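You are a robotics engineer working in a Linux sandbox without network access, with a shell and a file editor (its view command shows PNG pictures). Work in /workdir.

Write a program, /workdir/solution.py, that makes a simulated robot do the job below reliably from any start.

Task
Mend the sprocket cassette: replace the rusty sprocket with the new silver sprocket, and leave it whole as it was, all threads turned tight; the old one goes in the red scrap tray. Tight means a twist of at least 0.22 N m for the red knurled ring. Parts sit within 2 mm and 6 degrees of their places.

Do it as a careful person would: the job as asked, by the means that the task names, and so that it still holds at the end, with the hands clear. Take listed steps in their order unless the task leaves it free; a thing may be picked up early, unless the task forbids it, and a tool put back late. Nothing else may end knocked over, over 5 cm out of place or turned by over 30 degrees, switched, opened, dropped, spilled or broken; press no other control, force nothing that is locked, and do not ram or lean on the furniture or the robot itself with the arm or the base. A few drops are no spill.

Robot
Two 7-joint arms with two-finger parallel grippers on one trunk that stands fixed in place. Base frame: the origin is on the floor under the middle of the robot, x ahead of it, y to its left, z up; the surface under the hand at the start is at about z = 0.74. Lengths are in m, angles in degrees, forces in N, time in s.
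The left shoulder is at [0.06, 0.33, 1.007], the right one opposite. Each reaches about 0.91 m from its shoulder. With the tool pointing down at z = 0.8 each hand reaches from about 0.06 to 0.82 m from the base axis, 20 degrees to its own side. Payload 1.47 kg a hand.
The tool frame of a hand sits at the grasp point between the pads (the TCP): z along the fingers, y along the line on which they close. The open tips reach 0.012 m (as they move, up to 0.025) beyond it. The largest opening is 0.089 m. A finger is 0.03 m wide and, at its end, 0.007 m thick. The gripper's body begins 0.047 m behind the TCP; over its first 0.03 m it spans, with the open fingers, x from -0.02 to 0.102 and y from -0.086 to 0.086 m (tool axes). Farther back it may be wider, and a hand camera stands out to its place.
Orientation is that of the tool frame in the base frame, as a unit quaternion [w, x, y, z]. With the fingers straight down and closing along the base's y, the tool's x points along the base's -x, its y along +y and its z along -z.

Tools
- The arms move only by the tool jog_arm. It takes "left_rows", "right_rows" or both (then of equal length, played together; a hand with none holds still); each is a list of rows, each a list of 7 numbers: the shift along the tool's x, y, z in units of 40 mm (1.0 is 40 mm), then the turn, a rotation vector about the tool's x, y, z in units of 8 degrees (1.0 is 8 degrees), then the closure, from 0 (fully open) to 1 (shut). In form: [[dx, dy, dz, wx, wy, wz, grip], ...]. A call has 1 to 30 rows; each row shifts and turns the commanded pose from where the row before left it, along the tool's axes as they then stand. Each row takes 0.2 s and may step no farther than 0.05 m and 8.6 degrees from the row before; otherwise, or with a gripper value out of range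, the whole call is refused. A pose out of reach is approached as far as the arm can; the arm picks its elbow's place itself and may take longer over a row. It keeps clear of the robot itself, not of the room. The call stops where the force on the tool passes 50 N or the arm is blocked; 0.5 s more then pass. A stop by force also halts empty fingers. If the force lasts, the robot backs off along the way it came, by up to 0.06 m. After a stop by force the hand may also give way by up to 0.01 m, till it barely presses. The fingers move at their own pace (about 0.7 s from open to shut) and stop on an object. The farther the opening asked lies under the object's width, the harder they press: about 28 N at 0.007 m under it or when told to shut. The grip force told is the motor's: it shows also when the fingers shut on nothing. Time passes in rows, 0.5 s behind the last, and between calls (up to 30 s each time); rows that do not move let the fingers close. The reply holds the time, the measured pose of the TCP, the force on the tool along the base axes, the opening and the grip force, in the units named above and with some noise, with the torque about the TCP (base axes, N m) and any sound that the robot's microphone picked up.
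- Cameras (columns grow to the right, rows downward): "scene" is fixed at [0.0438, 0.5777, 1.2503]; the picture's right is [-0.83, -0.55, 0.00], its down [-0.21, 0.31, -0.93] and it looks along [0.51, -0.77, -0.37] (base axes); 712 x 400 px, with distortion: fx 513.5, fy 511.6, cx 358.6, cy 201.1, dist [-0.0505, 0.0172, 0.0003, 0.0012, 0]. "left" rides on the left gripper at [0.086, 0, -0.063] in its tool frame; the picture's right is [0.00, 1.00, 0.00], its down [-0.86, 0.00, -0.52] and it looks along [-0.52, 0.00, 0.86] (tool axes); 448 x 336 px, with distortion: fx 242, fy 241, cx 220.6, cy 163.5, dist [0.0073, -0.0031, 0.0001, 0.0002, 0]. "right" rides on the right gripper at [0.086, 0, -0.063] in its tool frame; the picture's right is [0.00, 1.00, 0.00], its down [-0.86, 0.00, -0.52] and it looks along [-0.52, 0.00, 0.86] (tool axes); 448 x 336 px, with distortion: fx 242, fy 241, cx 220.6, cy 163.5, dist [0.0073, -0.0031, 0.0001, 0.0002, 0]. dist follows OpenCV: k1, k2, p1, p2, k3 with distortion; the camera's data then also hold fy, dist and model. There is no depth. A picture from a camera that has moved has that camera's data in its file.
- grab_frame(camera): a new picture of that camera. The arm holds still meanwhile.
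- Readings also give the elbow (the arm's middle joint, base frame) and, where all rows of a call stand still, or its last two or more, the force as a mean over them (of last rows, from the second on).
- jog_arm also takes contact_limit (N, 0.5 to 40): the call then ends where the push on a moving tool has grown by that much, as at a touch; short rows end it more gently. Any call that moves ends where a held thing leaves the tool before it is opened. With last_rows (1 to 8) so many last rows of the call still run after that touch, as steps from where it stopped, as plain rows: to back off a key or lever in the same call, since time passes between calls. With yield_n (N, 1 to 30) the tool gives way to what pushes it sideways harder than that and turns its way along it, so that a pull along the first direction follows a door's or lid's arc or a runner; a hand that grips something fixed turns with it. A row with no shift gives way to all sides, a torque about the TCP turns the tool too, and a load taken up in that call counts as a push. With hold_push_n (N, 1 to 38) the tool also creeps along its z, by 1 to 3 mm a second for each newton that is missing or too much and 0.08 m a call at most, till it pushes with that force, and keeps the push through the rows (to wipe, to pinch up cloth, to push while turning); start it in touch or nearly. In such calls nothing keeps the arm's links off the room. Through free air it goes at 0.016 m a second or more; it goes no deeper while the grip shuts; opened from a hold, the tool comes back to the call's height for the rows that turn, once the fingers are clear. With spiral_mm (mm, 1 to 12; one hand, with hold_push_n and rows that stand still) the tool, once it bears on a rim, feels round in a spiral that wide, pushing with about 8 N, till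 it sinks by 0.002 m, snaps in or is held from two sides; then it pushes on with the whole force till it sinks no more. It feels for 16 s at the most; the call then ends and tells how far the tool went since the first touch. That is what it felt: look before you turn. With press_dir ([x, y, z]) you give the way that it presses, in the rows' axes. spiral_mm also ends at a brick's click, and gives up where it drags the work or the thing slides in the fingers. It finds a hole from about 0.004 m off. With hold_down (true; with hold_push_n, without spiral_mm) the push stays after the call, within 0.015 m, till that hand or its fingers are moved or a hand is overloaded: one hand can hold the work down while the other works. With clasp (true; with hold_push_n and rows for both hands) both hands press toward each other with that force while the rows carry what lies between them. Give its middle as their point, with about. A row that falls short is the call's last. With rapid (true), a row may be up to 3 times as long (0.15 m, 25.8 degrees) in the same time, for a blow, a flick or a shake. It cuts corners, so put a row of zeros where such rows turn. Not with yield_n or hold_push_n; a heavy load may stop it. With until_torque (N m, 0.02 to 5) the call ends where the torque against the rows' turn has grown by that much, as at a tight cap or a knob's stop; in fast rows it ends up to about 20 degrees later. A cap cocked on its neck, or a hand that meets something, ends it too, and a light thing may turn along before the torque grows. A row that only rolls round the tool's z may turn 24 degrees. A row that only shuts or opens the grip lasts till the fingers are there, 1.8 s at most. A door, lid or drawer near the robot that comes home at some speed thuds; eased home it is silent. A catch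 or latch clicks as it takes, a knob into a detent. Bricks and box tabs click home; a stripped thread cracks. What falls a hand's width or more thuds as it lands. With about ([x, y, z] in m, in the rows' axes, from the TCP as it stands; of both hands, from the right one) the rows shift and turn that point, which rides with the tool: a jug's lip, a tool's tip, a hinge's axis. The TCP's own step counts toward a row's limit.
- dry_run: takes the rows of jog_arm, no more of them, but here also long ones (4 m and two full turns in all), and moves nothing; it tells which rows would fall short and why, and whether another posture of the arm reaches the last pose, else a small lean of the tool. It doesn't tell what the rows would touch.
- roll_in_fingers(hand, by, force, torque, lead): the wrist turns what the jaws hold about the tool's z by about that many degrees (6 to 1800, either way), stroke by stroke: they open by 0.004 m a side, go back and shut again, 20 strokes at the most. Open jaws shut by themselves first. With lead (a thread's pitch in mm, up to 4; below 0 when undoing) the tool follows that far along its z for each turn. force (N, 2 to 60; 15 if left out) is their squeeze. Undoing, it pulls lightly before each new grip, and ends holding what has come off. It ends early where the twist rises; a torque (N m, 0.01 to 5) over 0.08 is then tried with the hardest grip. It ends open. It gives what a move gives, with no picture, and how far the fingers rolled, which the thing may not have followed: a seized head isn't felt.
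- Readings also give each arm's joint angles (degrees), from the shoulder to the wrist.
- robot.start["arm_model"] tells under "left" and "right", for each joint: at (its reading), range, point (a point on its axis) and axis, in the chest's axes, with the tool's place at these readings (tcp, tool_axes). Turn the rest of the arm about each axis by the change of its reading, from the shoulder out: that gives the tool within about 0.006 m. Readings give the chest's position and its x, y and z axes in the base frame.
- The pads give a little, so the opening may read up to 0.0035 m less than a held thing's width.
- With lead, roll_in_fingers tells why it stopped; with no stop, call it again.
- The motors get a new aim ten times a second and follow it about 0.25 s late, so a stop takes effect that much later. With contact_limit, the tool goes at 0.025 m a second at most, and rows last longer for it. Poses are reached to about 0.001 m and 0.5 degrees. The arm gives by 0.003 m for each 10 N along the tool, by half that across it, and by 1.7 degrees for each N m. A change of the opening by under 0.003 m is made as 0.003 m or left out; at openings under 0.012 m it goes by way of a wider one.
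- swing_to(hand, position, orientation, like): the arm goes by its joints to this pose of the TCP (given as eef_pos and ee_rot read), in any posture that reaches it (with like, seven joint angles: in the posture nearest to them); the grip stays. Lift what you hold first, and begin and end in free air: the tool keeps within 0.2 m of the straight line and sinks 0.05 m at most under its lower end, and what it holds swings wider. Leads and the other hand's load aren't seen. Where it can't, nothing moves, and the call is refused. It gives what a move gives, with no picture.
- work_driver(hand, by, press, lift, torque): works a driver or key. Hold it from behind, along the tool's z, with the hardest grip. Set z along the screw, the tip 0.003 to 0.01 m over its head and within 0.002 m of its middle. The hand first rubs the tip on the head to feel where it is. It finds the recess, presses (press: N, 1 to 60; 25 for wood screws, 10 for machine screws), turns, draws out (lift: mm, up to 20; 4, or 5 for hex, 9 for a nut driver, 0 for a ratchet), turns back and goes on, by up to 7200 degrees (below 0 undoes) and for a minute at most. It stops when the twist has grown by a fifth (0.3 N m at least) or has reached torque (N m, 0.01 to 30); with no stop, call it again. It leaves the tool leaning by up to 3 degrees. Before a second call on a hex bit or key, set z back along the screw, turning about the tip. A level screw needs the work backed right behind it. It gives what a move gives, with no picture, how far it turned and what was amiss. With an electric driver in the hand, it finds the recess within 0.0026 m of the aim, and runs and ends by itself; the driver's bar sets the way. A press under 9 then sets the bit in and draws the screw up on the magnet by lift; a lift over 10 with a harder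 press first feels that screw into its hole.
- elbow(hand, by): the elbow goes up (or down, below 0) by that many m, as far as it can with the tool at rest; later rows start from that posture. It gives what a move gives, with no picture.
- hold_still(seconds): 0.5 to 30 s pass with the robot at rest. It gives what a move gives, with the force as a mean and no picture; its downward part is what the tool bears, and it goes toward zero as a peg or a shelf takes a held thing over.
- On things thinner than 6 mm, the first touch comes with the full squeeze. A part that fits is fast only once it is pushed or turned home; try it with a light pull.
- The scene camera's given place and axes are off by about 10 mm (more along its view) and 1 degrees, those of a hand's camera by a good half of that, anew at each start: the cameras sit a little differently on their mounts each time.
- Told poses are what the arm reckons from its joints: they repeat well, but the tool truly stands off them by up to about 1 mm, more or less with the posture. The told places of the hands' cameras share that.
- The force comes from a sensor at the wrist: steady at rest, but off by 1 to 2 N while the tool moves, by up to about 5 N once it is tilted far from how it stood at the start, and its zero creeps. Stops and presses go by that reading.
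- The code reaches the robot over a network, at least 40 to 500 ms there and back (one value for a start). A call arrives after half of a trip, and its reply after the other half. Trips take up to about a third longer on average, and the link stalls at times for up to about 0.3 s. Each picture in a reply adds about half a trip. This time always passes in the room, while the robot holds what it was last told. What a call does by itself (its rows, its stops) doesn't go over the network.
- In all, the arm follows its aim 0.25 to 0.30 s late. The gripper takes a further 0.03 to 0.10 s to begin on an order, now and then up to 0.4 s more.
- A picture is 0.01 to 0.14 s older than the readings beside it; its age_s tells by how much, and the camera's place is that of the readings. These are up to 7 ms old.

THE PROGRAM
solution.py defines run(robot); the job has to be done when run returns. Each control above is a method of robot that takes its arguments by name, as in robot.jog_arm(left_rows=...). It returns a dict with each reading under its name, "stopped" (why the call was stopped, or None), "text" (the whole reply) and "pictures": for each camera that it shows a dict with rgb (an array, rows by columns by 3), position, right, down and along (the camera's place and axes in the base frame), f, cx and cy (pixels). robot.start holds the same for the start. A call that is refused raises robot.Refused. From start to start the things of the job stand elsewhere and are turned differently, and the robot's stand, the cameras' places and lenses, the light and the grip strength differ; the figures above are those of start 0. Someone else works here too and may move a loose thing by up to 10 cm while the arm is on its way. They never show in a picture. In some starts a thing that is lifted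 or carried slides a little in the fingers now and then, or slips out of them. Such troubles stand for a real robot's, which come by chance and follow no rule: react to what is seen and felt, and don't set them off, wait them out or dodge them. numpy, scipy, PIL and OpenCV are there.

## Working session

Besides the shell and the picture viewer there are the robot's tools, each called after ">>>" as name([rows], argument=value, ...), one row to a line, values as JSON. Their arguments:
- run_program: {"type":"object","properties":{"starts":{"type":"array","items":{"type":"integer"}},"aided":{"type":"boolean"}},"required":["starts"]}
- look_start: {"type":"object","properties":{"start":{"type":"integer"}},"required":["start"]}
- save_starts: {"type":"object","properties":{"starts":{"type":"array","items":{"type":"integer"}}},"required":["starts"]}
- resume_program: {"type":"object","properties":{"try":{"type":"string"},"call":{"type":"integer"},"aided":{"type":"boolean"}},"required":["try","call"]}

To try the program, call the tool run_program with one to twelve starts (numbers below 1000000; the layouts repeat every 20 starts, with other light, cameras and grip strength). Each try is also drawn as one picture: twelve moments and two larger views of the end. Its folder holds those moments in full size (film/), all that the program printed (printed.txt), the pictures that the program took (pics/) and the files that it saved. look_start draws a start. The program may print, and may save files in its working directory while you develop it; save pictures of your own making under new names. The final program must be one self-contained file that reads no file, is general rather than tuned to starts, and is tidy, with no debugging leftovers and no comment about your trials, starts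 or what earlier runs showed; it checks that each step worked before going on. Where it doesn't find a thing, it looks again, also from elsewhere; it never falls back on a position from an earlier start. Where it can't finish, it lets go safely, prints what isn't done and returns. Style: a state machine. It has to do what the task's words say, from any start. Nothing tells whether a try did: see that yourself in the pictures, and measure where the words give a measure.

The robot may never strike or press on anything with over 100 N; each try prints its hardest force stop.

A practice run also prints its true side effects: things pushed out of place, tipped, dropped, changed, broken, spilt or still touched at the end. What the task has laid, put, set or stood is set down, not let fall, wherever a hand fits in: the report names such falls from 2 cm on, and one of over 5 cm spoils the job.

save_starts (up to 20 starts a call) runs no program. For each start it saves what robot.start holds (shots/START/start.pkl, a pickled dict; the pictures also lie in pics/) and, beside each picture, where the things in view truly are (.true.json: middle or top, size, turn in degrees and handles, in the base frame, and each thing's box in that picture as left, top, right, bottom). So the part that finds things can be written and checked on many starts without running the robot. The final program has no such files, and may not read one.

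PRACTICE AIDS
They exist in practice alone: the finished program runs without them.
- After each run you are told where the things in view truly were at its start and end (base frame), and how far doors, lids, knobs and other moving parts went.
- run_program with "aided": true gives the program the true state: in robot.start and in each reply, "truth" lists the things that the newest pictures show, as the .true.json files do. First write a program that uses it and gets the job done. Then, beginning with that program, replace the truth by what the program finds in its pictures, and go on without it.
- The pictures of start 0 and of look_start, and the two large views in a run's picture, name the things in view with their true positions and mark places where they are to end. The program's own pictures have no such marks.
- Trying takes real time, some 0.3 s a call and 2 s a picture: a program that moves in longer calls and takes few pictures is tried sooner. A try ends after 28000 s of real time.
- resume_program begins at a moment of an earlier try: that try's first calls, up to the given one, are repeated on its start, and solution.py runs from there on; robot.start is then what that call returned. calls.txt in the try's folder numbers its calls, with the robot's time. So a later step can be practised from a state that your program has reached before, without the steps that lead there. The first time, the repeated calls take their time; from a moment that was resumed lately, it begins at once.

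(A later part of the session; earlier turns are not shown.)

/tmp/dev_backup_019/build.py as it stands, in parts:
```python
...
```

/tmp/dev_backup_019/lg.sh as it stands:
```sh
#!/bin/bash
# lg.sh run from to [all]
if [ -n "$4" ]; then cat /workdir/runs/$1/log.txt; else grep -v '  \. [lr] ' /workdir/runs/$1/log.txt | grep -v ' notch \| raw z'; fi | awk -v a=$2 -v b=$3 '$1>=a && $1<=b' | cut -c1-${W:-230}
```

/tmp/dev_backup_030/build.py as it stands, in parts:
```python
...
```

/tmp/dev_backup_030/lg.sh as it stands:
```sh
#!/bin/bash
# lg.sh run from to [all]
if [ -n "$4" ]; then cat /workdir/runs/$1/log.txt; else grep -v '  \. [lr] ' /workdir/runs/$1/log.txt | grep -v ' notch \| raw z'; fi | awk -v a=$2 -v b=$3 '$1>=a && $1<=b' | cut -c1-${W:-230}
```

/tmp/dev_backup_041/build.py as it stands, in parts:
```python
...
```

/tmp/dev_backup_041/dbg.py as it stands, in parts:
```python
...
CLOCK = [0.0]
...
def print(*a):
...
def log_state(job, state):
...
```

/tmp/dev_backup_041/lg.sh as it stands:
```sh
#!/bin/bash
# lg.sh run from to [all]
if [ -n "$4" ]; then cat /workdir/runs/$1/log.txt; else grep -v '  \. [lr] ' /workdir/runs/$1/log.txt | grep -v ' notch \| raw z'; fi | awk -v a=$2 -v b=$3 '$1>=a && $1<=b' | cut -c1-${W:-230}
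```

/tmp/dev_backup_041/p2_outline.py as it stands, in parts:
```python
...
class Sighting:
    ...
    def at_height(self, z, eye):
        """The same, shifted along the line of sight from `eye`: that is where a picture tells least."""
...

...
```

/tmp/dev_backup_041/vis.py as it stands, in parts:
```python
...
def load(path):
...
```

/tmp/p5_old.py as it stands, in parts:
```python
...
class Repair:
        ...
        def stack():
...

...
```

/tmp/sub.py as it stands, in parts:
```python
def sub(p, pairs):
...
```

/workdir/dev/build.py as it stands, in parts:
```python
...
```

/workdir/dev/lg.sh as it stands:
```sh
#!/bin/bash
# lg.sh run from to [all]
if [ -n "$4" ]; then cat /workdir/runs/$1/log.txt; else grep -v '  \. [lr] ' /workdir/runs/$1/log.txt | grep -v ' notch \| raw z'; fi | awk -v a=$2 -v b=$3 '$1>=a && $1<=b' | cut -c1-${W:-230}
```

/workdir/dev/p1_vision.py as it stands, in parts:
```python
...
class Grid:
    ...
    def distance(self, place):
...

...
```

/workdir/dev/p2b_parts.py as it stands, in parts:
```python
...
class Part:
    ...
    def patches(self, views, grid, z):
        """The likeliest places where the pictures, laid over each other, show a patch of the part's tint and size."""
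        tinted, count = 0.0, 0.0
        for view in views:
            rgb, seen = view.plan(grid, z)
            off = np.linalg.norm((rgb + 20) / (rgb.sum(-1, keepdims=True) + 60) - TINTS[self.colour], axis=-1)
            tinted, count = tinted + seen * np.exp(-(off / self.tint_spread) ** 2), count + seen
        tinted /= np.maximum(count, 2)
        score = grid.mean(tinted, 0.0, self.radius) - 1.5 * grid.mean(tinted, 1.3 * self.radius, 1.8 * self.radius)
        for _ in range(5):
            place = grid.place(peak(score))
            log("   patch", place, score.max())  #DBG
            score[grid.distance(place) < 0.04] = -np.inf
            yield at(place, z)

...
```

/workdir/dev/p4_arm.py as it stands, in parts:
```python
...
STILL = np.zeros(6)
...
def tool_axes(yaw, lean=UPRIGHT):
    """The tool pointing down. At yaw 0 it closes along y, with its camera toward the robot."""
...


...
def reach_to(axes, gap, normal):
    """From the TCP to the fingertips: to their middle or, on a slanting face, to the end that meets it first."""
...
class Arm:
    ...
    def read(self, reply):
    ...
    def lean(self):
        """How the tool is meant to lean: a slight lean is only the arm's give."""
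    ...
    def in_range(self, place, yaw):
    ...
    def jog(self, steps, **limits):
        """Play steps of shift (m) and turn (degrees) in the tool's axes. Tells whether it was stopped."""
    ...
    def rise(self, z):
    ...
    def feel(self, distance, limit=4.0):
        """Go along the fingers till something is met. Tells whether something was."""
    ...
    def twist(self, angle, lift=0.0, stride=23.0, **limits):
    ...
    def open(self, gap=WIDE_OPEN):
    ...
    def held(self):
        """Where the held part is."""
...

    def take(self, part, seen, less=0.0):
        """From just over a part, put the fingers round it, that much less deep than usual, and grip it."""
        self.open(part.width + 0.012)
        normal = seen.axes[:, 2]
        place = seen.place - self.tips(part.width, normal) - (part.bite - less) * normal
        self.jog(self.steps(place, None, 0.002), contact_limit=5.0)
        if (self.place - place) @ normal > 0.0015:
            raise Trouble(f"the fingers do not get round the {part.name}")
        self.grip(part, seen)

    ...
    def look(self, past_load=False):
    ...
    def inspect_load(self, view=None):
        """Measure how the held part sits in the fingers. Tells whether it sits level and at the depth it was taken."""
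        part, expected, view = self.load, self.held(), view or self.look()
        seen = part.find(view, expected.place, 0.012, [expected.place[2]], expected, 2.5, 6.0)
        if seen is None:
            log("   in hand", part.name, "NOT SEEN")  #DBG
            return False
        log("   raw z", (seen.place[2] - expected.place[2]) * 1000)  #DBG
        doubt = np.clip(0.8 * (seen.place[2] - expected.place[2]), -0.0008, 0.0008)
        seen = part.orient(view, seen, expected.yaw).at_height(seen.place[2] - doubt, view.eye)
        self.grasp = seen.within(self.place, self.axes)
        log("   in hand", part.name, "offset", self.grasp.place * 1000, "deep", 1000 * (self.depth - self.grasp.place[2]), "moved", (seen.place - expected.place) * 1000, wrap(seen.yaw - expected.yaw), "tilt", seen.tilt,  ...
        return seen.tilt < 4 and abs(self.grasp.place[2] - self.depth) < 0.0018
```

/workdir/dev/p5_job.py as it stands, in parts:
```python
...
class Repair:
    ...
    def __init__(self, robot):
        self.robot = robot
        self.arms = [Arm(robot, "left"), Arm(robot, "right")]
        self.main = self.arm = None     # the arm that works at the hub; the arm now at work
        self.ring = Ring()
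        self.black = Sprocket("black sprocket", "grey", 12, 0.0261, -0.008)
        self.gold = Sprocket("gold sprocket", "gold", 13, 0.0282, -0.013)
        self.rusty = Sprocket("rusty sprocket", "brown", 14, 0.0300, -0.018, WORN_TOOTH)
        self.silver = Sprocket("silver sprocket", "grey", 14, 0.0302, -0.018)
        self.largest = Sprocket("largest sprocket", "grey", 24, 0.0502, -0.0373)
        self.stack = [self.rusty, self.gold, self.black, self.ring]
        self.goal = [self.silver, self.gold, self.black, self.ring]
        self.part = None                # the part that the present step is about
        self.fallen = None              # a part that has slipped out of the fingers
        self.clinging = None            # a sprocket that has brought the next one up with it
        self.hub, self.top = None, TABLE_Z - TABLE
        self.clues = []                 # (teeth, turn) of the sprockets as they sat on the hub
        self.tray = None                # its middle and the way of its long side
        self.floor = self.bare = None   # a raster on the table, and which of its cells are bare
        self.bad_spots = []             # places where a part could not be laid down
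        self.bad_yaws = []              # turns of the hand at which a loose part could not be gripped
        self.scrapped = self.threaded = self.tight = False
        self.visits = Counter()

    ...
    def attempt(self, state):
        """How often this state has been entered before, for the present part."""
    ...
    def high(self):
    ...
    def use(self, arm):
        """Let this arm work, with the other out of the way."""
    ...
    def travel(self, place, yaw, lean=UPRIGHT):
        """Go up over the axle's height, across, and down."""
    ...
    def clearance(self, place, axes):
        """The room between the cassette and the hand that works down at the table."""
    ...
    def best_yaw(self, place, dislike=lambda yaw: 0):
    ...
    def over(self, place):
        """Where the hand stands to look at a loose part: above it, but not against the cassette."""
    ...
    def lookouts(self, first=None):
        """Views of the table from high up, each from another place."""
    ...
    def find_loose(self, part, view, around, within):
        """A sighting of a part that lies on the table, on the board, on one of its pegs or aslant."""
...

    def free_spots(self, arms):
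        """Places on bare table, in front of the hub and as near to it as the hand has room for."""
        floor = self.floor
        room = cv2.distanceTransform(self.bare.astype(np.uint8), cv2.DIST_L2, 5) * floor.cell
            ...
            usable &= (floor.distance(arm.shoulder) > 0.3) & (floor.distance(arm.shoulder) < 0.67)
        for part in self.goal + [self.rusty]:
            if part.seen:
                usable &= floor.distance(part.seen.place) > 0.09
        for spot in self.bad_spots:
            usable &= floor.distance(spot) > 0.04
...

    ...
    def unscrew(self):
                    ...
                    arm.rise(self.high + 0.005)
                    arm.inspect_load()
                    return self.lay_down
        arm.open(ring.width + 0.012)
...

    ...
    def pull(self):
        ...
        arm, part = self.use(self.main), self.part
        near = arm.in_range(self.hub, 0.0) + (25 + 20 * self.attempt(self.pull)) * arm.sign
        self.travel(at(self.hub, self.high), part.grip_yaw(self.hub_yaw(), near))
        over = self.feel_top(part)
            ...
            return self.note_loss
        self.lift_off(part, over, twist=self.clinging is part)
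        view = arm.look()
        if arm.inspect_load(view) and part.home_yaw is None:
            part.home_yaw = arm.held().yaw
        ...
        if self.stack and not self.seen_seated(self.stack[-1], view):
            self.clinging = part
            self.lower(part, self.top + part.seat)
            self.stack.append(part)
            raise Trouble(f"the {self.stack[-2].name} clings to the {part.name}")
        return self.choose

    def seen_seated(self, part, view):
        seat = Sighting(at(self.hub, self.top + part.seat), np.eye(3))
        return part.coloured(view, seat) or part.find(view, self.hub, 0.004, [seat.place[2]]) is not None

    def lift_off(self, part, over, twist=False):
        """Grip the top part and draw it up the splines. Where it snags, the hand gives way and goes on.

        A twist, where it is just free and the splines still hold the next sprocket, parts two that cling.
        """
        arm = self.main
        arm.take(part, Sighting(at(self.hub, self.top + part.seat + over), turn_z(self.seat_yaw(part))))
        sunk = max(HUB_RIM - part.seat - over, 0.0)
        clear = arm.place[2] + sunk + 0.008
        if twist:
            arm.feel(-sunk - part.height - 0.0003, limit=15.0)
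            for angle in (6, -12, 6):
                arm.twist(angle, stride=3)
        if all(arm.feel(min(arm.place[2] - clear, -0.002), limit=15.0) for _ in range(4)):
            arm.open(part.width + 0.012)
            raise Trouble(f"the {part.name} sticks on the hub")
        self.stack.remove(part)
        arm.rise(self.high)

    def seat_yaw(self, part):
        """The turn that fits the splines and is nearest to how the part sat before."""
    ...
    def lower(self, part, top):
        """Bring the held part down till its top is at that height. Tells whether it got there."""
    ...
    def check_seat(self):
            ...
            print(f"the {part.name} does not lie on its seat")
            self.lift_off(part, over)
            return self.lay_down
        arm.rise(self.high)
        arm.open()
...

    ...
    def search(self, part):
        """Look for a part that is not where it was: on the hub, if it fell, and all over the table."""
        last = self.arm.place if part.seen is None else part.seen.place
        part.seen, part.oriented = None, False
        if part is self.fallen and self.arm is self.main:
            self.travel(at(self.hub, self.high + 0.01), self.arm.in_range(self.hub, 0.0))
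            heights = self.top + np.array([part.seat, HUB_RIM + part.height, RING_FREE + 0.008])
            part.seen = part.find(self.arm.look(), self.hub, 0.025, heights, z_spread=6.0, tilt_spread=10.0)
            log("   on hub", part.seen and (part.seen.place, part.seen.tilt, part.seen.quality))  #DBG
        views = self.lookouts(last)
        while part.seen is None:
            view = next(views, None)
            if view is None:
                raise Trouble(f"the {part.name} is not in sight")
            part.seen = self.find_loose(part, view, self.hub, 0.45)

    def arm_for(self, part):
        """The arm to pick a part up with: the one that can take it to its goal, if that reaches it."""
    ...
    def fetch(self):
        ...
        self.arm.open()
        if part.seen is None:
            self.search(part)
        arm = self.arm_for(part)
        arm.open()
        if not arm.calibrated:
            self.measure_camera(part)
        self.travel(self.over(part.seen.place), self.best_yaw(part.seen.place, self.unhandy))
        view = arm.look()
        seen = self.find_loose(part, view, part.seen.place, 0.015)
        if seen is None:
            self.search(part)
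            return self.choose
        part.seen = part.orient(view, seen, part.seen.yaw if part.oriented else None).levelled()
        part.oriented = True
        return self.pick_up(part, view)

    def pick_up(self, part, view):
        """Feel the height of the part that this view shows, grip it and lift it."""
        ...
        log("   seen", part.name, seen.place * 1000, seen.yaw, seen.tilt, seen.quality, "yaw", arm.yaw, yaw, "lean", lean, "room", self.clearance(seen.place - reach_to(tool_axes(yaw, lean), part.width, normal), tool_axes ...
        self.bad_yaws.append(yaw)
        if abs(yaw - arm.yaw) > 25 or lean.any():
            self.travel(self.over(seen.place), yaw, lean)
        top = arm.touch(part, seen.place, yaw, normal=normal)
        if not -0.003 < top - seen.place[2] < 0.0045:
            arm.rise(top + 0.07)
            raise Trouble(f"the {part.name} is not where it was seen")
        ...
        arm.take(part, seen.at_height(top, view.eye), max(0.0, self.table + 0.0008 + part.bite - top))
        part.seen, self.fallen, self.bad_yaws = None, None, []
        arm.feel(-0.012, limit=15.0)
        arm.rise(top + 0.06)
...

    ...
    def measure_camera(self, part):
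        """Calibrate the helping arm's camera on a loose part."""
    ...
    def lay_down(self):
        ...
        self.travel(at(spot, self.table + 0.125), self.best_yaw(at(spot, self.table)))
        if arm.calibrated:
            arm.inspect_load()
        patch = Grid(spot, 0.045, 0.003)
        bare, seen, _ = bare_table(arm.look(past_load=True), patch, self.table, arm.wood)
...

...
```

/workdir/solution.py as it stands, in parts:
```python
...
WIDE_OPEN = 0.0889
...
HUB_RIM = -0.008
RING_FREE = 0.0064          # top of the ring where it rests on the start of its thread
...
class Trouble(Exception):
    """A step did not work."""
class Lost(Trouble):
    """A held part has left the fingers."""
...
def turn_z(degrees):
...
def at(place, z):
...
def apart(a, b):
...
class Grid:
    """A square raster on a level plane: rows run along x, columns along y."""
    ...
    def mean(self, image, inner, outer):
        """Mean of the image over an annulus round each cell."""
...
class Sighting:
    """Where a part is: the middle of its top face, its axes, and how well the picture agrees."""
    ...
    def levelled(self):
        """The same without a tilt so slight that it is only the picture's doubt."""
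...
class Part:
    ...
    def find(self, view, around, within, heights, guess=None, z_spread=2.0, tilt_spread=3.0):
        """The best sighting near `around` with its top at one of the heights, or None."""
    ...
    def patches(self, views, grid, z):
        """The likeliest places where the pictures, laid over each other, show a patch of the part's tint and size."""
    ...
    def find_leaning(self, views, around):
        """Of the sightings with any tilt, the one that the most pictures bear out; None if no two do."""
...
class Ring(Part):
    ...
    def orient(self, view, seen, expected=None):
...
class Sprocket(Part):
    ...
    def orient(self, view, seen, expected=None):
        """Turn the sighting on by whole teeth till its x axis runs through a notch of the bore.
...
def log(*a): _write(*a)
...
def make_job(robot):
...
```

```bash
cd /workdir; for r in 014_start1 014_start6 017_start30 018_start28 018_start34 021_start101 021_start105 021_start109 038_start128 038_start130 038_start131; do echo "== $r $(grep -m1 -o 'hub \[[^]]*\]' runs/$r/log.txt)"; grep -B3 'slipped' runs/$r/log.txt | grep '  \. [lr] \|slipped' | awk '{ if ($0 ~ /slipped/) print; else {sub(/off.*gap/,"gap"); print}}' | cut -c1-150; done
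```

```text
== 014_start1 hub [679.50 79.70]
 425.1       . l #251 5 [535.40 123.10 940.80] 23.77 gap 38.90 27.70  
 427.3       . l #252 7 [656.30 87.00 943.00] 32.41 gap 28.10 0.1 STOP heard: thud | stopped in row 6 (left hand): the held thing left the tool; the c
 427.3 PRINT the red ring slipped out of the fingers
 453.4       . l #272 5 [576.80 101.30 940.50] 17.95 gap 39.60 27.90  
 454.9       . l #273 5 [660.40 82.80 943.60] 30.60 gap 26.60 0.1 STOP heard: thud | stopped in row 4 (left hand): the held thing left the tool; the c
 454.9 PRINT the red ring slipped out of the fingers
== 014_start6 hub [529.87 -70.61]
 195.0       . r #125 8 [401.30 -226.10 939.80] -0.6875 gap 43.50 0.1 STOP heard: thud | stopped in row 8 (right hand): the held thing left the tool; 
 195.0 PRINT the gold sprocket slipped out of the fingers
== 017_start30 hub [629.87 -19.60]
 369.1       . r #205 6 [466.70 -42.80 774.90] -5.39 gap 54.70 26.20  
 370.5       . r #206 2 [467.10 -43.40 805.40] -5.39 gap 44.30 0.1 STOP stopped in row 2 (right hand): the held thing left the tool; the commanded pos
 370.5 PRINT the gold sprocket slipped out of the fingers
== 018_start28 hub [629.87 80.11]
 223.6       . l #143 1 [630.00 80.50 893.80] 50.05 gap 58.90 28.00  
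 225.1       . l #144 9 [629.50 80.60 904.80] 50.05 gap 47.30 0. STOP stopped in row 6 (left hand): the held thing left the tool; the commanded pose i
 225.1 PRINT the rusty sprocket slipped out of the fingers
== 018_start34 hub [479.92 30.68]
 384.4       . l #226 5 [334.80 75.70 939.90] -3.55 gap 40.30 0.1 STOP stopped in row 5 (left hand): the held thing left the tool; the commanded pose 
 384.4 PRINT the black sprocket slipped out of the fingers
== 021_start101 hub [679.71 80.38]
 258.5       . l #156 6 [503.80 300.70 783.10] 49.18 gap 43.50 0. STOP stopped in row 6 (left hand): the held thing left the tool; the commanded pose 
 258.5 PRINT the gold sprocket slipped out of the fingers
 401.6       . l #252 5 [518.90 364.90 941.30] 49.18 gap 58.70 27.20  
 403.6       . l #253 12 [612.10 202.30 942.70] 49.39 gap 48.10 0.1 STOP heard: thud | stopped in row 7 (left hand): the held thing left the tool; the
 403.6 PRINT the silver sprocket slipped out of the fingers
== 021_start105 hub [528.93 -70.23]
 226.6       . r #154 6 [480.00 -283.50 784.90] -35.02 gap 58.70 28.00  
 228.1       . r #155 14 [480.30 -283.60 773.30] -35.02 gap 47.20 0.1 STOP stopped in row 7 (right hand): the held thing left the tool; the commanded 
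 228.1 PRINT the rusty sprocket slipped out of the fingers
== 021_start109 hub [579.54 80.27]
 179.5       . l #89 28 [477.80 33.30 941.70] 124.97 gap 27.50 0.1 STOP heard: thud | stopped in row 21 (left hand): the held thing left the tool; the
 179.5 PRINT the red ring slipped out of the fingers
 215.6       . l #111 5 [445.60 72.90 941.40] 1.03 gap 39.60 28.10  
 217.2       . l #112 3 [443.50 16.30 941.10] -0.1146 gap 27.50 0.1 STOP heard: thud | stopped in row 3 (left hand): the held thing left the tool; the
 217.2 PRINT the red ring slipped out of the fingers
== 038_start128 hub [630.24 80.16]
 373.4       . l #232 5 [430.20 195.40 940.90] 289.12 gap 51.20 28.30  
 375.7       . l #233 9 [611.90 90.50 943.40] 289.70 gap 39.70 0.1 STOP heard: thud | stopped in row 8 (left hand): the held thing left the tool; the 
 375.7 PRINT the black sprocket slipped out of the fingers
== 038_start130 hub [629.42 -20.51]
 308.6       . r #172 6 [598.50 125.90 796.50] -40.24 gap 58.80 28.30  
 310.1       . r #173 2 [598.40 126.00 828.10] -40.24 gap 47.60 0. STOP stopped in row 2 (right hand): the held thing left the tool; the commanded pos
 310.1 PRINT the silver sprocket slipped out of the fingers
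== 038_start131 hub [680.29 -19.92]
 402.3       . r #254 6 [479.30 4.00 780.60] -0.4584 gap 39.60 28.10  
 403.5       . r #255 2 [479.40 4.30 813.30] -0.4584 gap 27.50 0.1 STOP stopped in row 2 (right hand): the held thing left the tool; the commanded pos
 403.5 PRINT the red ring slipped out of the fingers
```

```bash
cd /workdir; python3 - <<'E'
exec(open('/tmp/sub.py').read())
sub('p5_job.py',[
('''        self.clinging = None            # a sprocket that has brought the next one up with it
''',''),
('''        self.bad_yaws = [] ''','''        self.ghosts = []                # places where a closer look did not bear a sighting out
        self.bad_yaws = [] '''),
('''        near = arm.in_range(self.hub, 0.0) + (25 + 20 * self.attempt(self.pull)) * arm.sign
''','''        near = arm.in_range(self.hub, 0.0) + (25 + 20 * (self.attempt(self.pull) % 4)) * arm.sign
'''),
('''        self.lift_off(part, over, twist=self.clinging is part)
        view = arm.look()
''','''        self.grip_top(part, over)
        if len(self.stack) > 1 and self.clings(part):
            self.lower(part, self.top + part.seat)
            raise Trouble(f"the {self.stack[-2].name} clings to the {part.name}")
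        self.lift_off(part)
        view = arm.look()
'''),
('''            self.clinging = part
            self.lower(part, self.top + part.seat)
            self.stack.append(part)
            raise Trouble(f"the {self.stack[-2].name} clings to the {part.name}")
''','''            self.stack.append(part)
            for _ in self.stack:
                if self.lower(part, self.top + part.seat):
                    break
            raise Trouble(f"the {self.stack[-2].name} has come off with the {part.name}")
'''),
('''    def lift_off(self, part, over, twist=False):
        """Grip the top part and draw it up the splines. Where it snags, the hand gives way and goes on.

        A twist, where it is just free and the splines still hold the next sprocket, parts two that cling.
        """
        arm = self.main
        arm.take(part, Sighting(at(self.hub, self.top + part.seat + over), turn_z(self.seat_yaw(part))))
        sunk = max(HUB_RIM - part.seat - over, 0.0)
        clear = arm.place[2] + sunk + 0.008
        if twist:
            arm.feel(-sunk - part.height - 0.0003, limit=15.0)
            for angle in (6, -12, 6):
                arm.twist(angle, stride=3)
        if all(arm.feel(min(arm.place[2] - clear, -0.002), limit=15.0) for _ in range(4)):
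            arm.open(part.width + 0.012)
            raise Trouble(f"the {part.name} sticks on the hub")
        self.stack.remove(part)
        arm.rise(self.high)
''','''    def grip_top(self, part, over):
        self.main.take(part, Sighting(at(self.hub, self.top + part.seat + over), turn_z(self.seat_yaw(part))))

    def draw_up(self, part, top):
        """Draw the gripped part up the splines till its top is that high. Where it snags, the hand gives way."""
        arm = self.main
        if all(arm.feel(min(arm.held().place[2] - top, -0.002), limit=15.0) for _ in range(4)):
            raise Trouble(f"the {part.name} sticks on the hub")

    def clings(self, part):
        """Turn the gripped sprocket where it is off the splines and the next one is not: it turns only alone."""
        arm, yaw = self.main, self.main.yaw
        self.draw_up(part, self.top + HUB_RIM + part.height)
        stiff = arm.twist(8, stride=2, until_torque=0.12)
        log("   twisted", stiff, arm.yaw - yaw, "lift", (arm.held().place[2] - self.top - part.seat) * 1000, arm.torque)  #DBG
        arm.twist(yaw - arm.yaw, stride=4)
        return stiff

    def lift_off(self, part):
        self.draw_up(part, max(self.main.held().place[2], self.top + HUB_RIM) + 0.008)
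        self.stack.remove(part)
        self.main.rise(self.high)
'''),
('''            self.lift_off(part, over)
            return self.lay_down
''','''            self.grip_top(part, over)
            self.lift_off(part)
            return self.lay_down
'''),
('''        if part is self.fallen and self.arm is self.main:
            self.travel(at(self.hub, self.high + 0.01), self.arm.in_range(self.hub, 0.0))
            heights = self.top + np.array([part.seat, HUB_RIM + part.height, RING_FREE + 0.008])
            part.seen = part.find(self.arm.look(), self.hub, 0.025, heights, z_spread=6.0, tilt_spread=10.0)
            log("   on hub", part.seen and (part.seen.place, part.seen.tilt, part.seen.quality))  #DBG
        views = self.lookouts(last)
        while part.seen is None:
            view = next(views, None)
            if view is None:
                raise Trouble(f"the {part.name} is not in sight")
            part.seen = self.find_loose(part, view, self.hub, 0.45)
''','''        arm, views = self.use(self.main), []
        arm.open()
        if part is self.fallen:
            self.travel(at(self.hub, self.high + 0.01), arm.in_range(self.hub, 0.0))
            views.append(arm.look())
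            heights = self.top + np.array([part.seat, HUB_RIM + part.height, RING_FREE + 0.008])
            seen = part.find(views[0], self.hub, 0.025, heights, z_spread=6.0, tilt_spread=10.0)
            log("   on hub", seen and (seen.place, seen.tilt, seen.quality))  #DBG
            if seen:
                return seen
        for view in self.lookouts(last):
            seen = self.find_loose(part, view, self.hub, 0.45)
            log("   from afar", seen and (seen.place, seen.tilt, seen.quality))  #DBG
            if seen and seen.tilt < 10 and all(apart(seen.place, ghost) > 0.02 for ghost in self.ghosts):
                return seen
            views.append(view)
        for place in part.patches(views, Grid(self.hub - [0.1, 0], 0.35, 0.002), self.table + 0.02):
            seen = part.find_leaning(views, place)
            if seen:
                return seen
        raise Trouble(f"the {part.name} is not in sight")
'''),
('''        part.seen, part.oriented = None, False
        arm, views''','''        part.seen, part.oriented = None, False
        arm, views'''),
('''        if part.seen is None:
            self.search(part)
        arm = self.arm_for(part)
        arm.open()
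        if not arm.calibrated:
            self.measure_camera(part)
        self.travel(self.over(part.seen.place), self.best_yaw(part.seen.place, self.unhandy))
        view = arm.look()
        seen = self.find_loose(part, view, part.seen.place, 0.015)
        if seen is None:
            self.search(part)
            return self.choose
        part.seen = part.orient(view, seen, part.seen.yaw if part.oriented else None).levelled()
        part.oriented = True
        return self.pick_up(part, view)
''','''        part.seen = part.seen or self.search(part)
        arm, steep = self.arm_for(part), part.seen.tilt > 15
        arm.open()
        if not arm.calibrated and not steep:
            self.measure_camera(part)
        self.travel(self.over(part.seen.place), self.best_yaw(part.seen.place, self.unhandy))
        view = arm.look()
        if not steep:
            seen = self.find_loose(part, view, part.seen.place, 0.015)
            if seen is None:
                self.ghosts.append(part.seen.place)
                part.seen = self.search(part)
                return self.choose
            part.seen = part.orient(view, seen, part.seen.yaw if part.oriented else None).levelled()
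            part.oriented = True
        return self.pick_up(part, view)
'''),
('''        self.bad_yaws.append(yaw)
        if abs''','''        self.bad_yaws.append(yaw)
        if seen.tilt:
            part.seen = None        # if this fails, it may have shifted
        if self.clearance(seen.place - reach_to(tool_axes(yaw, lean), part.width, normal), tool_axes(yaw, lean)) < 0:
            raise Trouble(f"the hand has no room to get at the {part.name}")
        if abs'''),
('''        part.seen, self.fallen, self.bad_yaws = None, None, []
''','''        part.seen, self.fallen, self.bad_yaws, self.ghosts = None, None, [], []
'''),
('''        if arm.calibrated:
            arm.inspect_load()
''','''        arm.inspect_load()
'''),
])
sub('p4_arm.py',[('''        part, expected, view = self.load, self.held(), view or self.look()
''','''        if not self.calibrated:
            return False
        part, expected, view = self.load, self.held(), view or self.look()
''')])
E
cat > dev/x4.py <<'E'
import random
_move = Arm.move
DROPS = [0]
def _dropping(self, place, yaw=None, stride=0.04, settle=1, lean=None):
    far = apart(self.place, place) > 0.06
    up = not far and place[2] - self.place[2] > 0.02 and self.place[2] < 0.9
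    if self.load and self.load not in JOB[0].stack and not self.lean.any() and (far and random.random() < 0.6 or up and random.random() < 0.12) and DROPS[0] < 10:
        DROPS[0] += 1
        steps = self.steps(place, yaw, stride, lean)
        k = random.randrange(len(steps))
        steps = (steps + [STILL] * 2)[:k + 2]
        rows = [[*(np.array(s) / [0.04, 0.04, 0.04, 8, 8, 8]).tolist(), 1 - (self.opening + (0.025 if i >= k else 0)) / WIDE_OPEN] for i, s in enumerate(steps)][:30]
        name = self.load.name
        reply = self.robot.jog_arm(**{f"{self.side}_rows": rows}); self.opening += 0.025
        self.read(reply); self.aim, self.aim_axes = self.place, self.axes
        self.jog([STILL] * 5) if False else None
        log("DROP", name, self.place * 1000, "from hub", apart(self.place, JOB[0].hub) * 1000)
        JOB[0].visits.clear()
        raise Lost(f"the {name} slipped (test)")
    return _move(self, place, yaw, stride, settle, lean)
Arm.move = _dropping
JOB = []
def run(robot):
    job = make_job(robot); JOB.append(job); random.seed(float(robot.start["left_eef_pos"][0]) + float(robot.start["pictures"]["left"]["rgb"].mean()))
    job.run()
E
python3 dev/build.py resume=runs/038_start130/state_176.pkl; sed -n '/def fetch/,/def turn_over/p' solution.py
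```

```text
1772 lines
    def fetch(self):
        """Pick a loose part up."""
        part = self.part
        self.arm.open()
        part.seen = part.seen or self.search(part)
        arm, steep = self.arm_for(part), part.seen.tilt > 15
        arm.open()
        if not arm.calibrated and not steep:
            self.measure_camera(part)
        self.travel(self.over(part.seen.place), self.best_yaw(part.seen.place, self.unhandy))
        view = arm.look()
        if not steep:
            seen = self.find_loose(part, view, part.seen.place, 0.015)
            if seen is None:
                self.ghosts.append(part.seen.place)
                part.seen = self.search(part)
                return self.choose
            part.seen = part.orient(view, seen, part.seen.yaw if part.oriented else None).levelled()
            part.oriented = True
        return self.pick_up(part, view)

    def pick_up(self, part, view):
        """Feel the height of the part that this view shows, grip it and lift it."""
        arm, seen, normal = self.arm, part.seen, part.seen.axes[:, 2]
        yaw, lean = self.best_grip(part, self.crowding(view, part))
        log("   seen", part.name, seen.place * 1000, seen.yaw, seen.tilt, seen.quality, "yaw", arm.yaw, yaw, "lean", lean, "room", self.clearance(seen.place - reach_to(tool_axes(yaw, lean), part.width, normal), tool_axes(yaw, lean)))  #DBG
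        self.bad_yaws.append(yaw)
        if seen.tilt:
            part.seen = None        # if this fails, it may have shifted
        if self.clearance(seen.place - reach_to(tool_axes(yaw, lean), part.width, normal), tool_axes(yaw, lean)) < 0:
            raise Trouble(f"the hand has no room to get at the {part.name}")
        if abs(yaw - arm.yaw) > 25 or lean.any():
            self.travel(self.over(seen.place), yaw, lean)
        top = arm.touch(part, seen.place, yaw, normal=normal)
        if not -0.003 < top - seen.place[2] < 0.0045:
            arm.rise(top + 0.07)
            raise Trouble(f"the {part.name} is not where it was seen")
        part.flipped = not seen.tilt and part.lies_flipped(seen.place[2], top, self.table)
        if part.flipped:
            top = min(top, seen.place[2] + 0.001)       # the fingertips may have felt the collar
        arm.take(part, seen.at_height(top, view.eye), max(0.0, self.table + 0.0008 + part.bite - top))
        part.seen, self.fallen, self.bad_yaws, self.ghosts = None, None, [], []
        arm.feel(-0.012, limit=15.0)
        arm.rise(top + 0.06)
        if part.flipped:
            return self.choose
        arm.inspect_load()
        return self.lay_down if lean.any() or seen.tilt else self.choose

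    def turn_over(self):
```

>>> resume_program(try="038_start130", call=176, aided=true)

```text
start 130: the program ran to its end; ended at 972 s after 292 calls; force stops 0; side effects: none; picture: runs/041_start130/film.png
truly, at the start (base frame, m): new silver sprocket middle [0.6, 0.127, 0.766], turned -100.0 degrees; gold sprocket middle [0.63, -0.02, 0.879], turned -90.0 degrees; black sprocket middle [0.63, -0.02, 0.884], turned -90.0 degrees; red knurled ring middle [0.63, -0.02, 0.888], turned -90.0 degrees; rusty sprocket middle [0.63, -0.02, 0.874], turned -90.0 degrees; scrap tray top [0.667, -0.208, 0.744], turned -80.0 degrees
truly, at the end (base frame, m): new silver sprocket middle [0.63, -0.02, 0.874], turned -90.0 degrees; gold sprocket middle [0.63, -0.02, 0.879], turned -90.0 degrees; black sprocket middle [0.63, -0.02, 0.884], turned -90.0 degrees; red knurled ring middle [0.63, -0.02, 0.888], turned -81.0 degrees; rusty sprocket middle [0.666, -0.208, 0.746], turned -66.0 degrees; scrap tray top [0.667, -0.208, 0.744], turned -80.0 degrees
433s the fingers did not get hold of the silver sprocket
972s The cassette is mended and the rusty sprocket lies in the scrap tray.
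```

```bash
cd /workdir; W=240 dev/lg.sh 041_start130 400 720 | grep -v 'PIC [0-9]* $\|from afar None' | head -50; W=200 dev/lg.sh 041_start130 420 436 all | grep '  \. '
```

```text
 409.5    seen silver sprocket [597.48 111.34 764.82] 23.82 31.83 0.995 yaw -39.62 -78.61 lean [7.10 -9.59] room 0.0161
 426.2    touch silver sprocket found-expected 0.3694
 433.2 PRINT the fingers did not get hold of the silver sprocket
 433.2 STATE fetch silver sprocket #214
 448.1       PIC 218 new silver sprocket [0.603, 0.115, 0.765] y-108.0 t31
 448.1    on hub None
 471.4    from afar [[0.489 0.0403 0.7443] 3.87 0.7378]
 484.2    on hub None
 535.6    from afar [[0.6029 0.1139 0.7643] 31.41 0.9102]
 547.3    patch [0.8554 -0.1845] 0.4271
 547.3    leaning []
 547.3    patch [0.6054 0.1155] 0.4186
 547.3    leaning [[7.55 0.9623 30.59] [7.55 0.9806 31.60] [7.53 0.7507 30.66] [7.53 0.9528 30.56] [7.53 0.967 30.61] [7.52 0.9531 30.55]]
 547.3 STATE fetch silver sprocket #252
 580.9    seen silver sprocket [602.76 113.68 764.93] 24.44 31.60 0.9806 yaw 301.08 302.92 lean [8.65 -2.49] room 0.0102
 596.6    touch silver sprocket found-expected 1.46
 606.5 STATE lay_down silver sprocket #269
 619.4       PIC 273 new silver sprocket [0.49, 0.14, 0.845] y-109.0 t25; sprocket board [0.649, 0.195, 0.754] y-101.0 t0
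 619.4    spot [0.4934 0.1355] seen 0.5973 not bare 0.
 624.3    put silver sprocket over floor 11.29 [0.5 0.3 -0.1]
 627.5 STATE fetch silver sprocket #277
 646.1       PIC 284 new silver sprocket [0.491, 0.143, 0.742] y-106.0 t0
 646.1    seen silver sprocket [490.80 142.25 744.56] -106.03 0. 1.00 yaw 0.573 -26.03 lean [0. 0.] room 0.1106
 660.8    touch silver sprocket found-expected -0.4813
 669.5       PIC 298 new silver sprocket [0.491, 0.142, 0.786] y-106.0 t1
 669.5    in hand silver sprocket offset [-0.7583 -0.4397 16.32] deep -0.0027 moved [0.2822 -0.6659 -0.0038] -0.0111 tilt 0.9987 q 0.9103 at [0.4911 0.1416 0.7879]
 669.5 STATE fit silver sprocket #298
 674.5       PIC 301 new silver sprocket [0.629, -0.021, 0.925] y-90.0 t1
 674.5    in hand silver sprocket offset [-0.892 0.2341 16.29] deep 0.0273 moved [0.2548 0.6381 0.026] 0.2114 tilt 1.06 q 0.898 at [0.6289 -0.0213 0.9261]
 678.4    aim error [-0.5977 -0.7155 0.0623] -0.2413
 680.4    lowered silver sprocket short 11.37
 681.9    lowered silver sprocket short 9.77
 683.7    lowered silver sprocket short 3.67
 685.5    lowered silver sprocket short 0.5673
 685.5 STATE check_seat silver sprocket #307
 692.1    touch silver sprocket found-expected 0.3794
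 695.9       PIC 315 new silver sprocket [0.63, -0.02, 0.874] y-90.0 t0
 695.9    seated silver sprocket [[0.2316 0.6493 0.237] 0.2982 0.9366]
 695.9 STATE fetch gold sprocket #315
 700.5    seen gold sprocket [465.87 -43.49 743.86] -86.43 0. 0.8594 yaw -4.01 -6.43 lean [0. 0.] room 0.0619
 706.2    touch gold sprocket found-expected 0.4169
 715.4       PIC 327 gold sprocket [0.466, -0.044, 0.785] y-86.0 t1
 715.4    in hand gold sprocket offset [-1.07 -0.0298 17.45] deep 0.1757 moved [0.7649 -0.3653 0.1792] -0.1398 tilt 0.9956 q 0.8863 at [0.4655 -0.0441 0.7867]
 715.4 STATE fit gold sprocket #327
 719.8       PIC 330 gold sprocket [0.629, -0.022, 0.924] y-90.0 t1
 719.8    in hand gold sprocket offset [-0.5079 -0.252 17.41] deep 0.2178 moved [-0.5942 -0.1166 0.0391] 0.0431 tilt 1.11 q 0.8967 at [0.6289 -0.0221 0.926]
 420.7       . r #207 1 [597.20 111.30 834.60] -78.74 off [-0.3 -0. -0.2] J [45 44 -8 79 7 46 -65] F [0.1 0. -0.2] T [0.03 0.04 -0.02] gap 41.60 0.  
 422.4       . r #208 2 [595.20 94.70 834.80] -78.74 off [0.4 -0.5 -0.] J [44 42 -8 83 7 44 -66] F [0.5 0. -0.4] T [0.03 0.08 0.] gap 41.60 0.  
 426.2       . r #209 16 [597.30 96.40 788.80] -78.74 off [0.3 -0.4 7.10] J [44 46 -6 83 7 39 -66] F [0.6 -0.2 0.1] T [0.05 0.08 -0.01] gap 41.60 0.1 STOP 
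 427.4       . r #210 2 [596.70 95.30 790.90] -78.74 off [-0.6 -1.10 0.1] J [44 46 -6 84 7 39 -66] F [0.6 0.1 -0.4] T [0.04 0.06 -0.02] gap 41.60 0.1  
 428.8       . r #211 1 [596.70 95.40 791.00] -78.74 off [-0.6 -1.00 0.2] J [44 46 -6 84 7 39 -66] F [0.4 0. -0.4] T [0.04 0.05 -0.02] gap 71.60 0.1  
 430.6       . r #212 5 [594.60 100.50 782.70] -78.74 off [-1.20 -0.4 -0.8] J [44 47 -6 83 6 38 -66] F [0.7 0.1 -0.6] T [0.01 0.1 -0.03] gap 71.60 0.1  
 432.0       . r #213 1 [594.80 100.10 783.50] -78.74 off [-1.00 -0.8 -0.] J [44 47 -6 83 6 38 -66] F [0.4 0. 0.8] T [0.02 0.03 -0.02] gap 47.60 0.  
 433.2       . r #214 1 [594.70 100.10 783.50] -78.74 off [-1.10 -0.8 -0.] J [44 47 -6 83 6 38 -66] F [0.4 0.3 -0.5] T [-0.01 0.07 -0.01] gap 71.60 0.  
 434.7       . r #215 1 [594.80 100.10 783.60] -78.74 off [-1.00 -0.8 0.1] J [44 47 -6 83 6 38 -66] F [0.5 0.1 -0.2] T [0. 0.09 -0.01] gap 88.40 0.1  
```

```bash
cd /workdir; python3 - <<'E'
exec(open('/tmp/sub.py').read())
sub('p4_arm.py',[('''    def take(self, part, seen, less=0.0):
        """From just over a part, put the fingers round it, that much less deep than usual, and grip it."""
''','''    def take(self, part, seen, less=0.0, more=0.0):
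        """From just over a part, put the fingers round it and grip it: less deep than usual, or more if they can."""
'''),
('''        self.jog(self.steps(place, None, 0.002), contact_limit=5.0)
''','''        self.jog(self.steps(place - more * normal, None, 0.002), contact_limit=5.0)
''')])
sub('p5_job.py',[('''        arm.take(part, seen.at_height(top, view.eye), max(0.0, self.table + 0.0008 + part.bite - top))
''','''        less, more = max(0.0, self.table + 0.0008 + part.bite - top), min(0.0002 * seen.tilt, 0.005)
        arm.take(part, seen.at_height(top, view.eye), less, more)
'''),
('''            if seen and seen.tilt < 10 and all(apart(seen.place, ghost) > 0.02 for ghost in self.ghosts):
''','''            if seen and seen.tilt < 10 and all(apart(seen.place, place) > 0.02 for place in self.ghosts + self.lying()):
'''),
('''        for part in self.goal + [self.rusty]:
            if part.seen:
                usable &= floor.distance(part.seen.place) > 0.09
''','''        for place in self.lying():
            usable &= floor.distance(place) > 0.09
'''),
('''    def free_spots(self, arms):
''','''    def lying(self):
        """Where loose parts are known to lie."""
        return [part.seen.place for part in self.goal + [self.rusty] if part.seen]

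    def free_spots(self, arms):
'''),
('Grid(self.hub - [0.1, 0], 0.35, 0.002), self.table + 0.02','Grid(self.hub - [0.18, 0], 0.35, 0.002), self.table + 0.02')])
sub('p2b_parts.py',[('- 1.5 * grid.mean(tinted','- 2.5 * grid.mean(tinted')])
E
cat > dev/x5.py <<'E'
def run(robot):
    job = make_job(robot); part = job.stack[-1]; done = 0; state = job.choose
    while done < 6 and CLOCK[0] < 800:
        log_state(job, state)
        try: state = state()
        except Lost as t: print(t); state = job.note_loss
        except Trouble as t: print(t); state = job.recover
        if state is None: break
        job.visits[state.__name__, job.part] += 1
        if job.arm.load is part and part not in job.stack and state == job.choose:
            done += 1; log("TEST pulled"); job.part = part; state = job.fit
E
python3 dev/build.py resume=runs/038_start126/state_96.pkl dev/x5.py
```

```text
1788 lines
```

>>> resume_program(try="038_start126", call=96, aided=true)

```text
start 126: the program ran to its end; ended at 438 s after 227 calls; force stops 0; side effects: cassette small is still touched; picture: runs/042_start126/film.png
truly, at the start (base frame, m): new silver sprocket middle [0.472, 0.051, 0.766], turned -60.0 degrees; gold sprocket middle [0.53, -0.07, 0.879], turned -90.0 degrees; black sprocket middle [0.53, -0.07, 0.884], turned -90.0 degrees; red knurled ring middle [0.53, -0.07, 0.888], turned -90.0 degrees; rusty sprocket middle [0.53, -0.07, 0.874], turned -90.0 degrees; scrap tray top [0.537, -0.231, 0.744], turned -100.0 degrees; red scrap tray middle [0.537, -0.231, 0.752], turned -100.0 degrees; sprocket board middle [0.466, 0.136, 0.754], turned -60.0 degrees
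truly, at the end (base frame, m): new silver sprocket middle [0.472, 0.051, 0.766], turned -60.0 degrees; gold sprocket middle [0.53, -0.07, 0.879], turned -90.0 degrees; black sprocket middle [0.53, -0.07, 0.921], turned -90.0 degrees; red knurled ring middle [0.393, -0.131, 0.746], turned -180.0 degrees; rusty sprocket middle [0.53, -0.07, 0.874], turned -90.0 degrees; scrap tray top [0.537, -0.231, 0.744], turned -100.0 degrees; red scrap tray middle [0.537, -0.231, 0.752], turned -100.0 degrees; sprocket board middle [0.466, 0.136, 0.754], turned -60.0 degrees; cassette leaflet middle [0.832, -0.096, 0.873], turned -75.0 degrees; red peg cap middle [0.505, 0.37, 0.763], turned -90.0 degrees; red peg cap middle [0.505, 0.318, 0.763], turned -90.0 degrees; brass striker ring middle [0.551, 0.318, 0.763], turned -90.0 degrees; brass striker ring middle [0.551, 0.37, 0.763], turned -90.0 degrees
199s the gold sprocket clings to the black sprocket
216s the gold sprocket clings to the black sprocket
234s the gold sprocket clings to the black sprocket
260s the gold sprocket clings to the black sprocket
308s the gold sprocket clings to the black sprocket
389s the gold sprocket clings to the black sprocket
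```

```bash
cd /workdir; grep 'TEST\|twisted\|PRINT\|touch black' runs/042_start126/log.txt | cut -c1-150; python3 dev/build.py resume=runs/021_start100/state_116.pkl dev/x5.py
```

```text
 158.1    touch black sprocket found-expected -0.1507
 165.2    twisted False 8.08 lift 4.75 [0.09 -0.01 0.]
 169.1 TEST pulled
 180.6    touch black sprocket found-expected -0.1507
 189.8    touch black sprocket found-expected -0.1507
 196.8    twisted True 1.81 lift 4.05 [0.14 -0.04 0.]
 199.0 PRINT the gold sprocket clings to the black sprocket
 206.5    touch black sprocket found-expected -0.1613
 213.4    twisted True 2.03 lift 4.84 [0.13 -0.03 0.]
 215.9 PRINT the gold sprocket clings to the black sprocket
 223.7    touch black sprocket found-expected -0.0613
 230.7    twisted True 2.38 lift 4.54 [0.15 -0.05 0.01]
 234.5 PRINT the gold sprocket clings to the black sprocket
 242.8    touch black sprocket found-expected -0.0613
 249.9    twisted True 2.77 lift 5.34 [0.1 0.02 0.01]
 260.2 PRINT the gold sprocket clings to the black sprocket
 267.4    touch black sprocket found-expected -0.3064
 274.6    twisted False 8.20 lift 5.79 [0.13 0. 0.]
 278.4 TEST pulled
 290.0    touch black sprocket found-expected -0.1613
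 298.9    touch black sprocket found-expected -0.2064
 305.9    twisted True 1.70 lift 4.99 [0.13 -0.01 -0.04]
 308.4 PRINT the gold sprocket clings to the black sprocket
 315.6    touch black sprocket found-expected -0.1613
 323.0    twisted False 7.93 lift 5.24 [0.1 0.03 0.]
 326.6 TEST pulled
 336.9    touch black sprocket found-expected -0.1613
 346.8    touch black sprocket found-expected -0.1064
 354.1    twisted False 7.96 lift 3.99 [0.15 0.02 0.]
 357.7 TEST pulled
 368.1    touch black sprocket found-expected -0.1613
 376.9    touch black sprocket found-expected -0.2064
 384.1    twisted True 1.65 lift 4.29 [0.12 0.02 0.01]
 389.3 PRINT the gold sprocket clings to the black sprocket
 396.5    touch black sprocket found-expected -0.0613
 403.9    twisted False 7.87 lift 5.04 [0.1 -0.01 0.01]
 407.5 TEST pulled
 417.7    touch black sprocket found-expected -0.0613
 426.6    touch black sprocket found-expected -0.0064
 433.7    twisted False 7.93 lift 5.49 [0.08 -0.03 0.02]
 437.3 TEST pulled
1788 lines
```

>>> resume_program(try="021_start100", call=116, aided=true)

```text
start 100: the program ran to its end; ended at 804 s after 424 calls; force stops 0; side effects: cassette middle is still touched; cassette rusty is still touched; picture: runs/043_start100/film.png
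truly, at the start (base frame, m): new silver sprocket middle [0.504, 0.053, 0.766], turned -73.0 degrees; gold sprocket middle [0.53, -0.07, 0.879], turned -90.0 degrees; black sprocket middle [0.53, -0.07, 0.884], turned -90.0 degrees; red knurled ring middle [0.53, -0.07, 0.888], turned -90.0 degrees; rusty sprocket middle [0.53, -0.07, 0.874], turned -90.0 degrees; scrap tray top [0.445, -0.216, 0.744], turned -64.0 degrees; red scrap tray middle [0.445, -0.216, 0.752], turned -64.0 degrees
truly, at the end (base frame, m): new silver sprocket middle [0.504, 0.053, 0.766], turned -73.0 degrees; gold sprocket middle [0.53, -0.07, 0.88], turned -90.0 degrees; black sprocket middle [0.358, -0.09, 0.742], turned -89.0 degrees; red knurled ring middle [0.394, -0.006, 0.746], turned 179.0 degrees; rusty sprocket middle [0.53, -0.07, 0.874], turned -90.0 degrees; scrap tray top [0.445, -0.216, 0.744], turned -64.0 degrees; red scrap tray middle [0.445, -0.216, 0.752], turned -64.0 degrees; sprocket board middle [0.518, 0.137, 0.754], turned -73.0 degrees; cassette leaflet middle [0.818, 0.003, 0.873], turned -88.0 degrees; red peg cap middle [0.505, 0.37, 0.763], turned -90.0 degrees; brass striker ring middle [0.551, 0.318, 0.763], turned -90.0 degrees; red peg cap middle [0.505, 0.318, 0.763], turned -90.0 degrees; brass striker ring middle [0.551, 0.37, 0.763], turned -90.0 degrees; bell dome middle [0.615, 0.344, 0.765], turned -90.0 degrees; dome board middle [0.567, 0.344, 0.752], turned -90.0 degrees
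247s the rusty sprocket clings to the gold sprocket
265s the rusty sprocket clings to the gold sprocket
284s the rusty sprocket clings to the gold sprocket
312s the rusty sprocket clings to the gold sprocket
363s the rusty sprocket clings to the gold sprocket
416s the rusty sprocket clings to the gold sprocket
447s the rusty sprocket clings to the gold sprocket
500s the rusty sprocket clings to the gold sprocket
519s the rusty sprocket clings to the gold sprocket
538s the rusty sprocket clings to the gold sprocket
556s the rusty sprocket clings to the gold sprocket
609s the rusty sprocket clings to the gold sprocket
628s the rusty sprocket clings to the gold sprocket
646s the rusty sprocket clings to the gold sprocket
673s the rusty sprocket clings to the gold sprocket
693s the rusty sprocket clings to the gold sprocket
715s the rusty sprocket clings to the gold sprocket
740s the rusty sprocket clings to the gold sprocket
758s the rusty sprocket clings to the gold sprocket
778s the rusty sprocket clings to the gold sprocket
804s the rusty sprocket clings to the gold sprocket
```

```bash
cd /workdir; grep 'TEST\|twisted\|PRINT' runs/043_start100/log.txt | cut -c1-150
```

```text
 197.6    twisted False 7.60 lift 10.54 [-0.04 0.08 0.]
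 201.3 TEST pulled
 228.9    twisted True 1.40 lift 9.43 [-0.02 0.07 0.]
 247.3 PRINT the rusty sprocket clings to the gold sprocket
 262.7    twisted True -0. lift 6.48 [-0.02 0.07 0.]
 265.1 PRINT the rusty sprocket clings to the gold sprocket
 280.8    twisted True 1.65 lift 9.91 [0.02 0.09 0.]
 283.9 PRINT the rusty sprocket clings to the gold sprocket
 300.9    twisted True 2.77 lift 9.51 [0. 0.09 0.]
 311.8 PRINT the rusty sprocket clings to the gold sprocket
 328.3    twisted False 8.20 lift 10.48 [-0.01 0.09 0.01]
 332.2 TEST pulled
 359.9    twisted True 2.27 lift 10.13 [0.03 0.12 -0.14]
 362.8 PRINT the rusty sprocket clings to the gold sprocket
 378.5    twisted False 8.18 lift 10.11 [0.02 0.1 0.]
 382.4 TEST pulled
 412.6    twisted True 1.49 lift 9.68 [-0.05 0.12 0.]
 415.5 PRINT the rusty sprocket clings to the gold sprocket
 431.3    twisted True 2.23 lift 9.91 [0. 0.12 0.01]
 447.2 PRINT the rusty sprocket clings to the gold sprocket
 463.1    twisted False 8.03 lift 9.68 [0.05 0.11 0.01]
 467.0 TEST pulled
 496.6    twisted True 1.81 lift 9.64 [0. 0.08 0.01]
 499.5 PRINT the rusty sprocket clings to the gold sprocket
 515.9    twisted True 2.05 lift 9.91 [0.03 0.08 0.01]
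 518.8 PRINT the rusty sprocket clings to the gold sprocket
 534.1    twisted True 2.29 lift 9.78 [0.03 0.09 0.02]
 538.2 PRINT the rusty sprocket clings to the gold sprocket
 553.7    twisted True 1.21 lift 9.51 [0.02 0.09 0.02]
 556.5 PRINT the rusty sprocket clings to the gold sprocket
 572.6    twisted False 8.02 lift 10.61 [0.04 0.05 0.02]
 576.6 TEST pulled
 605.8    twisted True 1.85 lift 10.83 [0.03 0.14 0.02]
 608.9 PRINT the rusty sprocket clings to the gold sprocket
 624.8    twisted True 2.38 lift 9.88 [0.03 0.08 0.02]
 627.6 PRINT the rusty sprocket clings to the gold sprocket
 643.1    twisted True 2.27 lift 10.11 [0.01 0.06 0.03]
 646.1 PRINT the rusty sprocket clings to the gold sprocket
 661.7    twisted True 3.03 lift 9.71 [0.03 0.06 0.02]
 673.0 PRINT the rusty sprocket clings to the gold sprocket
 689.7    twisted True 2.00 lift 9.61 [0.03 0.05 0.02]
 692.7 PRINT the rusty sprocket clings to the gold sprocket
 708.1    twisted True 2.64 lift 10.08 [0.1 0.1 0.02]
 714.6 PRINT the rusty sprocket clings to the gold sprocket
 730.4    twisted True 2.59 lift 9.58 [0.05 0.09 0.02]
 739.9 PRINT the rusty sprocket clings to the gold sprocket
 755.5    twisted True 1.65 lift 8.91 [0.01 0.04 0.02]
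 758.4 PRINT the rusty sprocket clings to the gold sprocket
 774.9    twisted True 2.05 lift 9.81 [0.07 0.03 0.02]
 777.9 PRINT the rusty sprocket clings to the gold sprocket
 793.5    twisted True 2.22 lift 10.41 [0.04 0.07 0.02]
 803.7 PRINT the rusty sprocket clings to the gold sprocket
```

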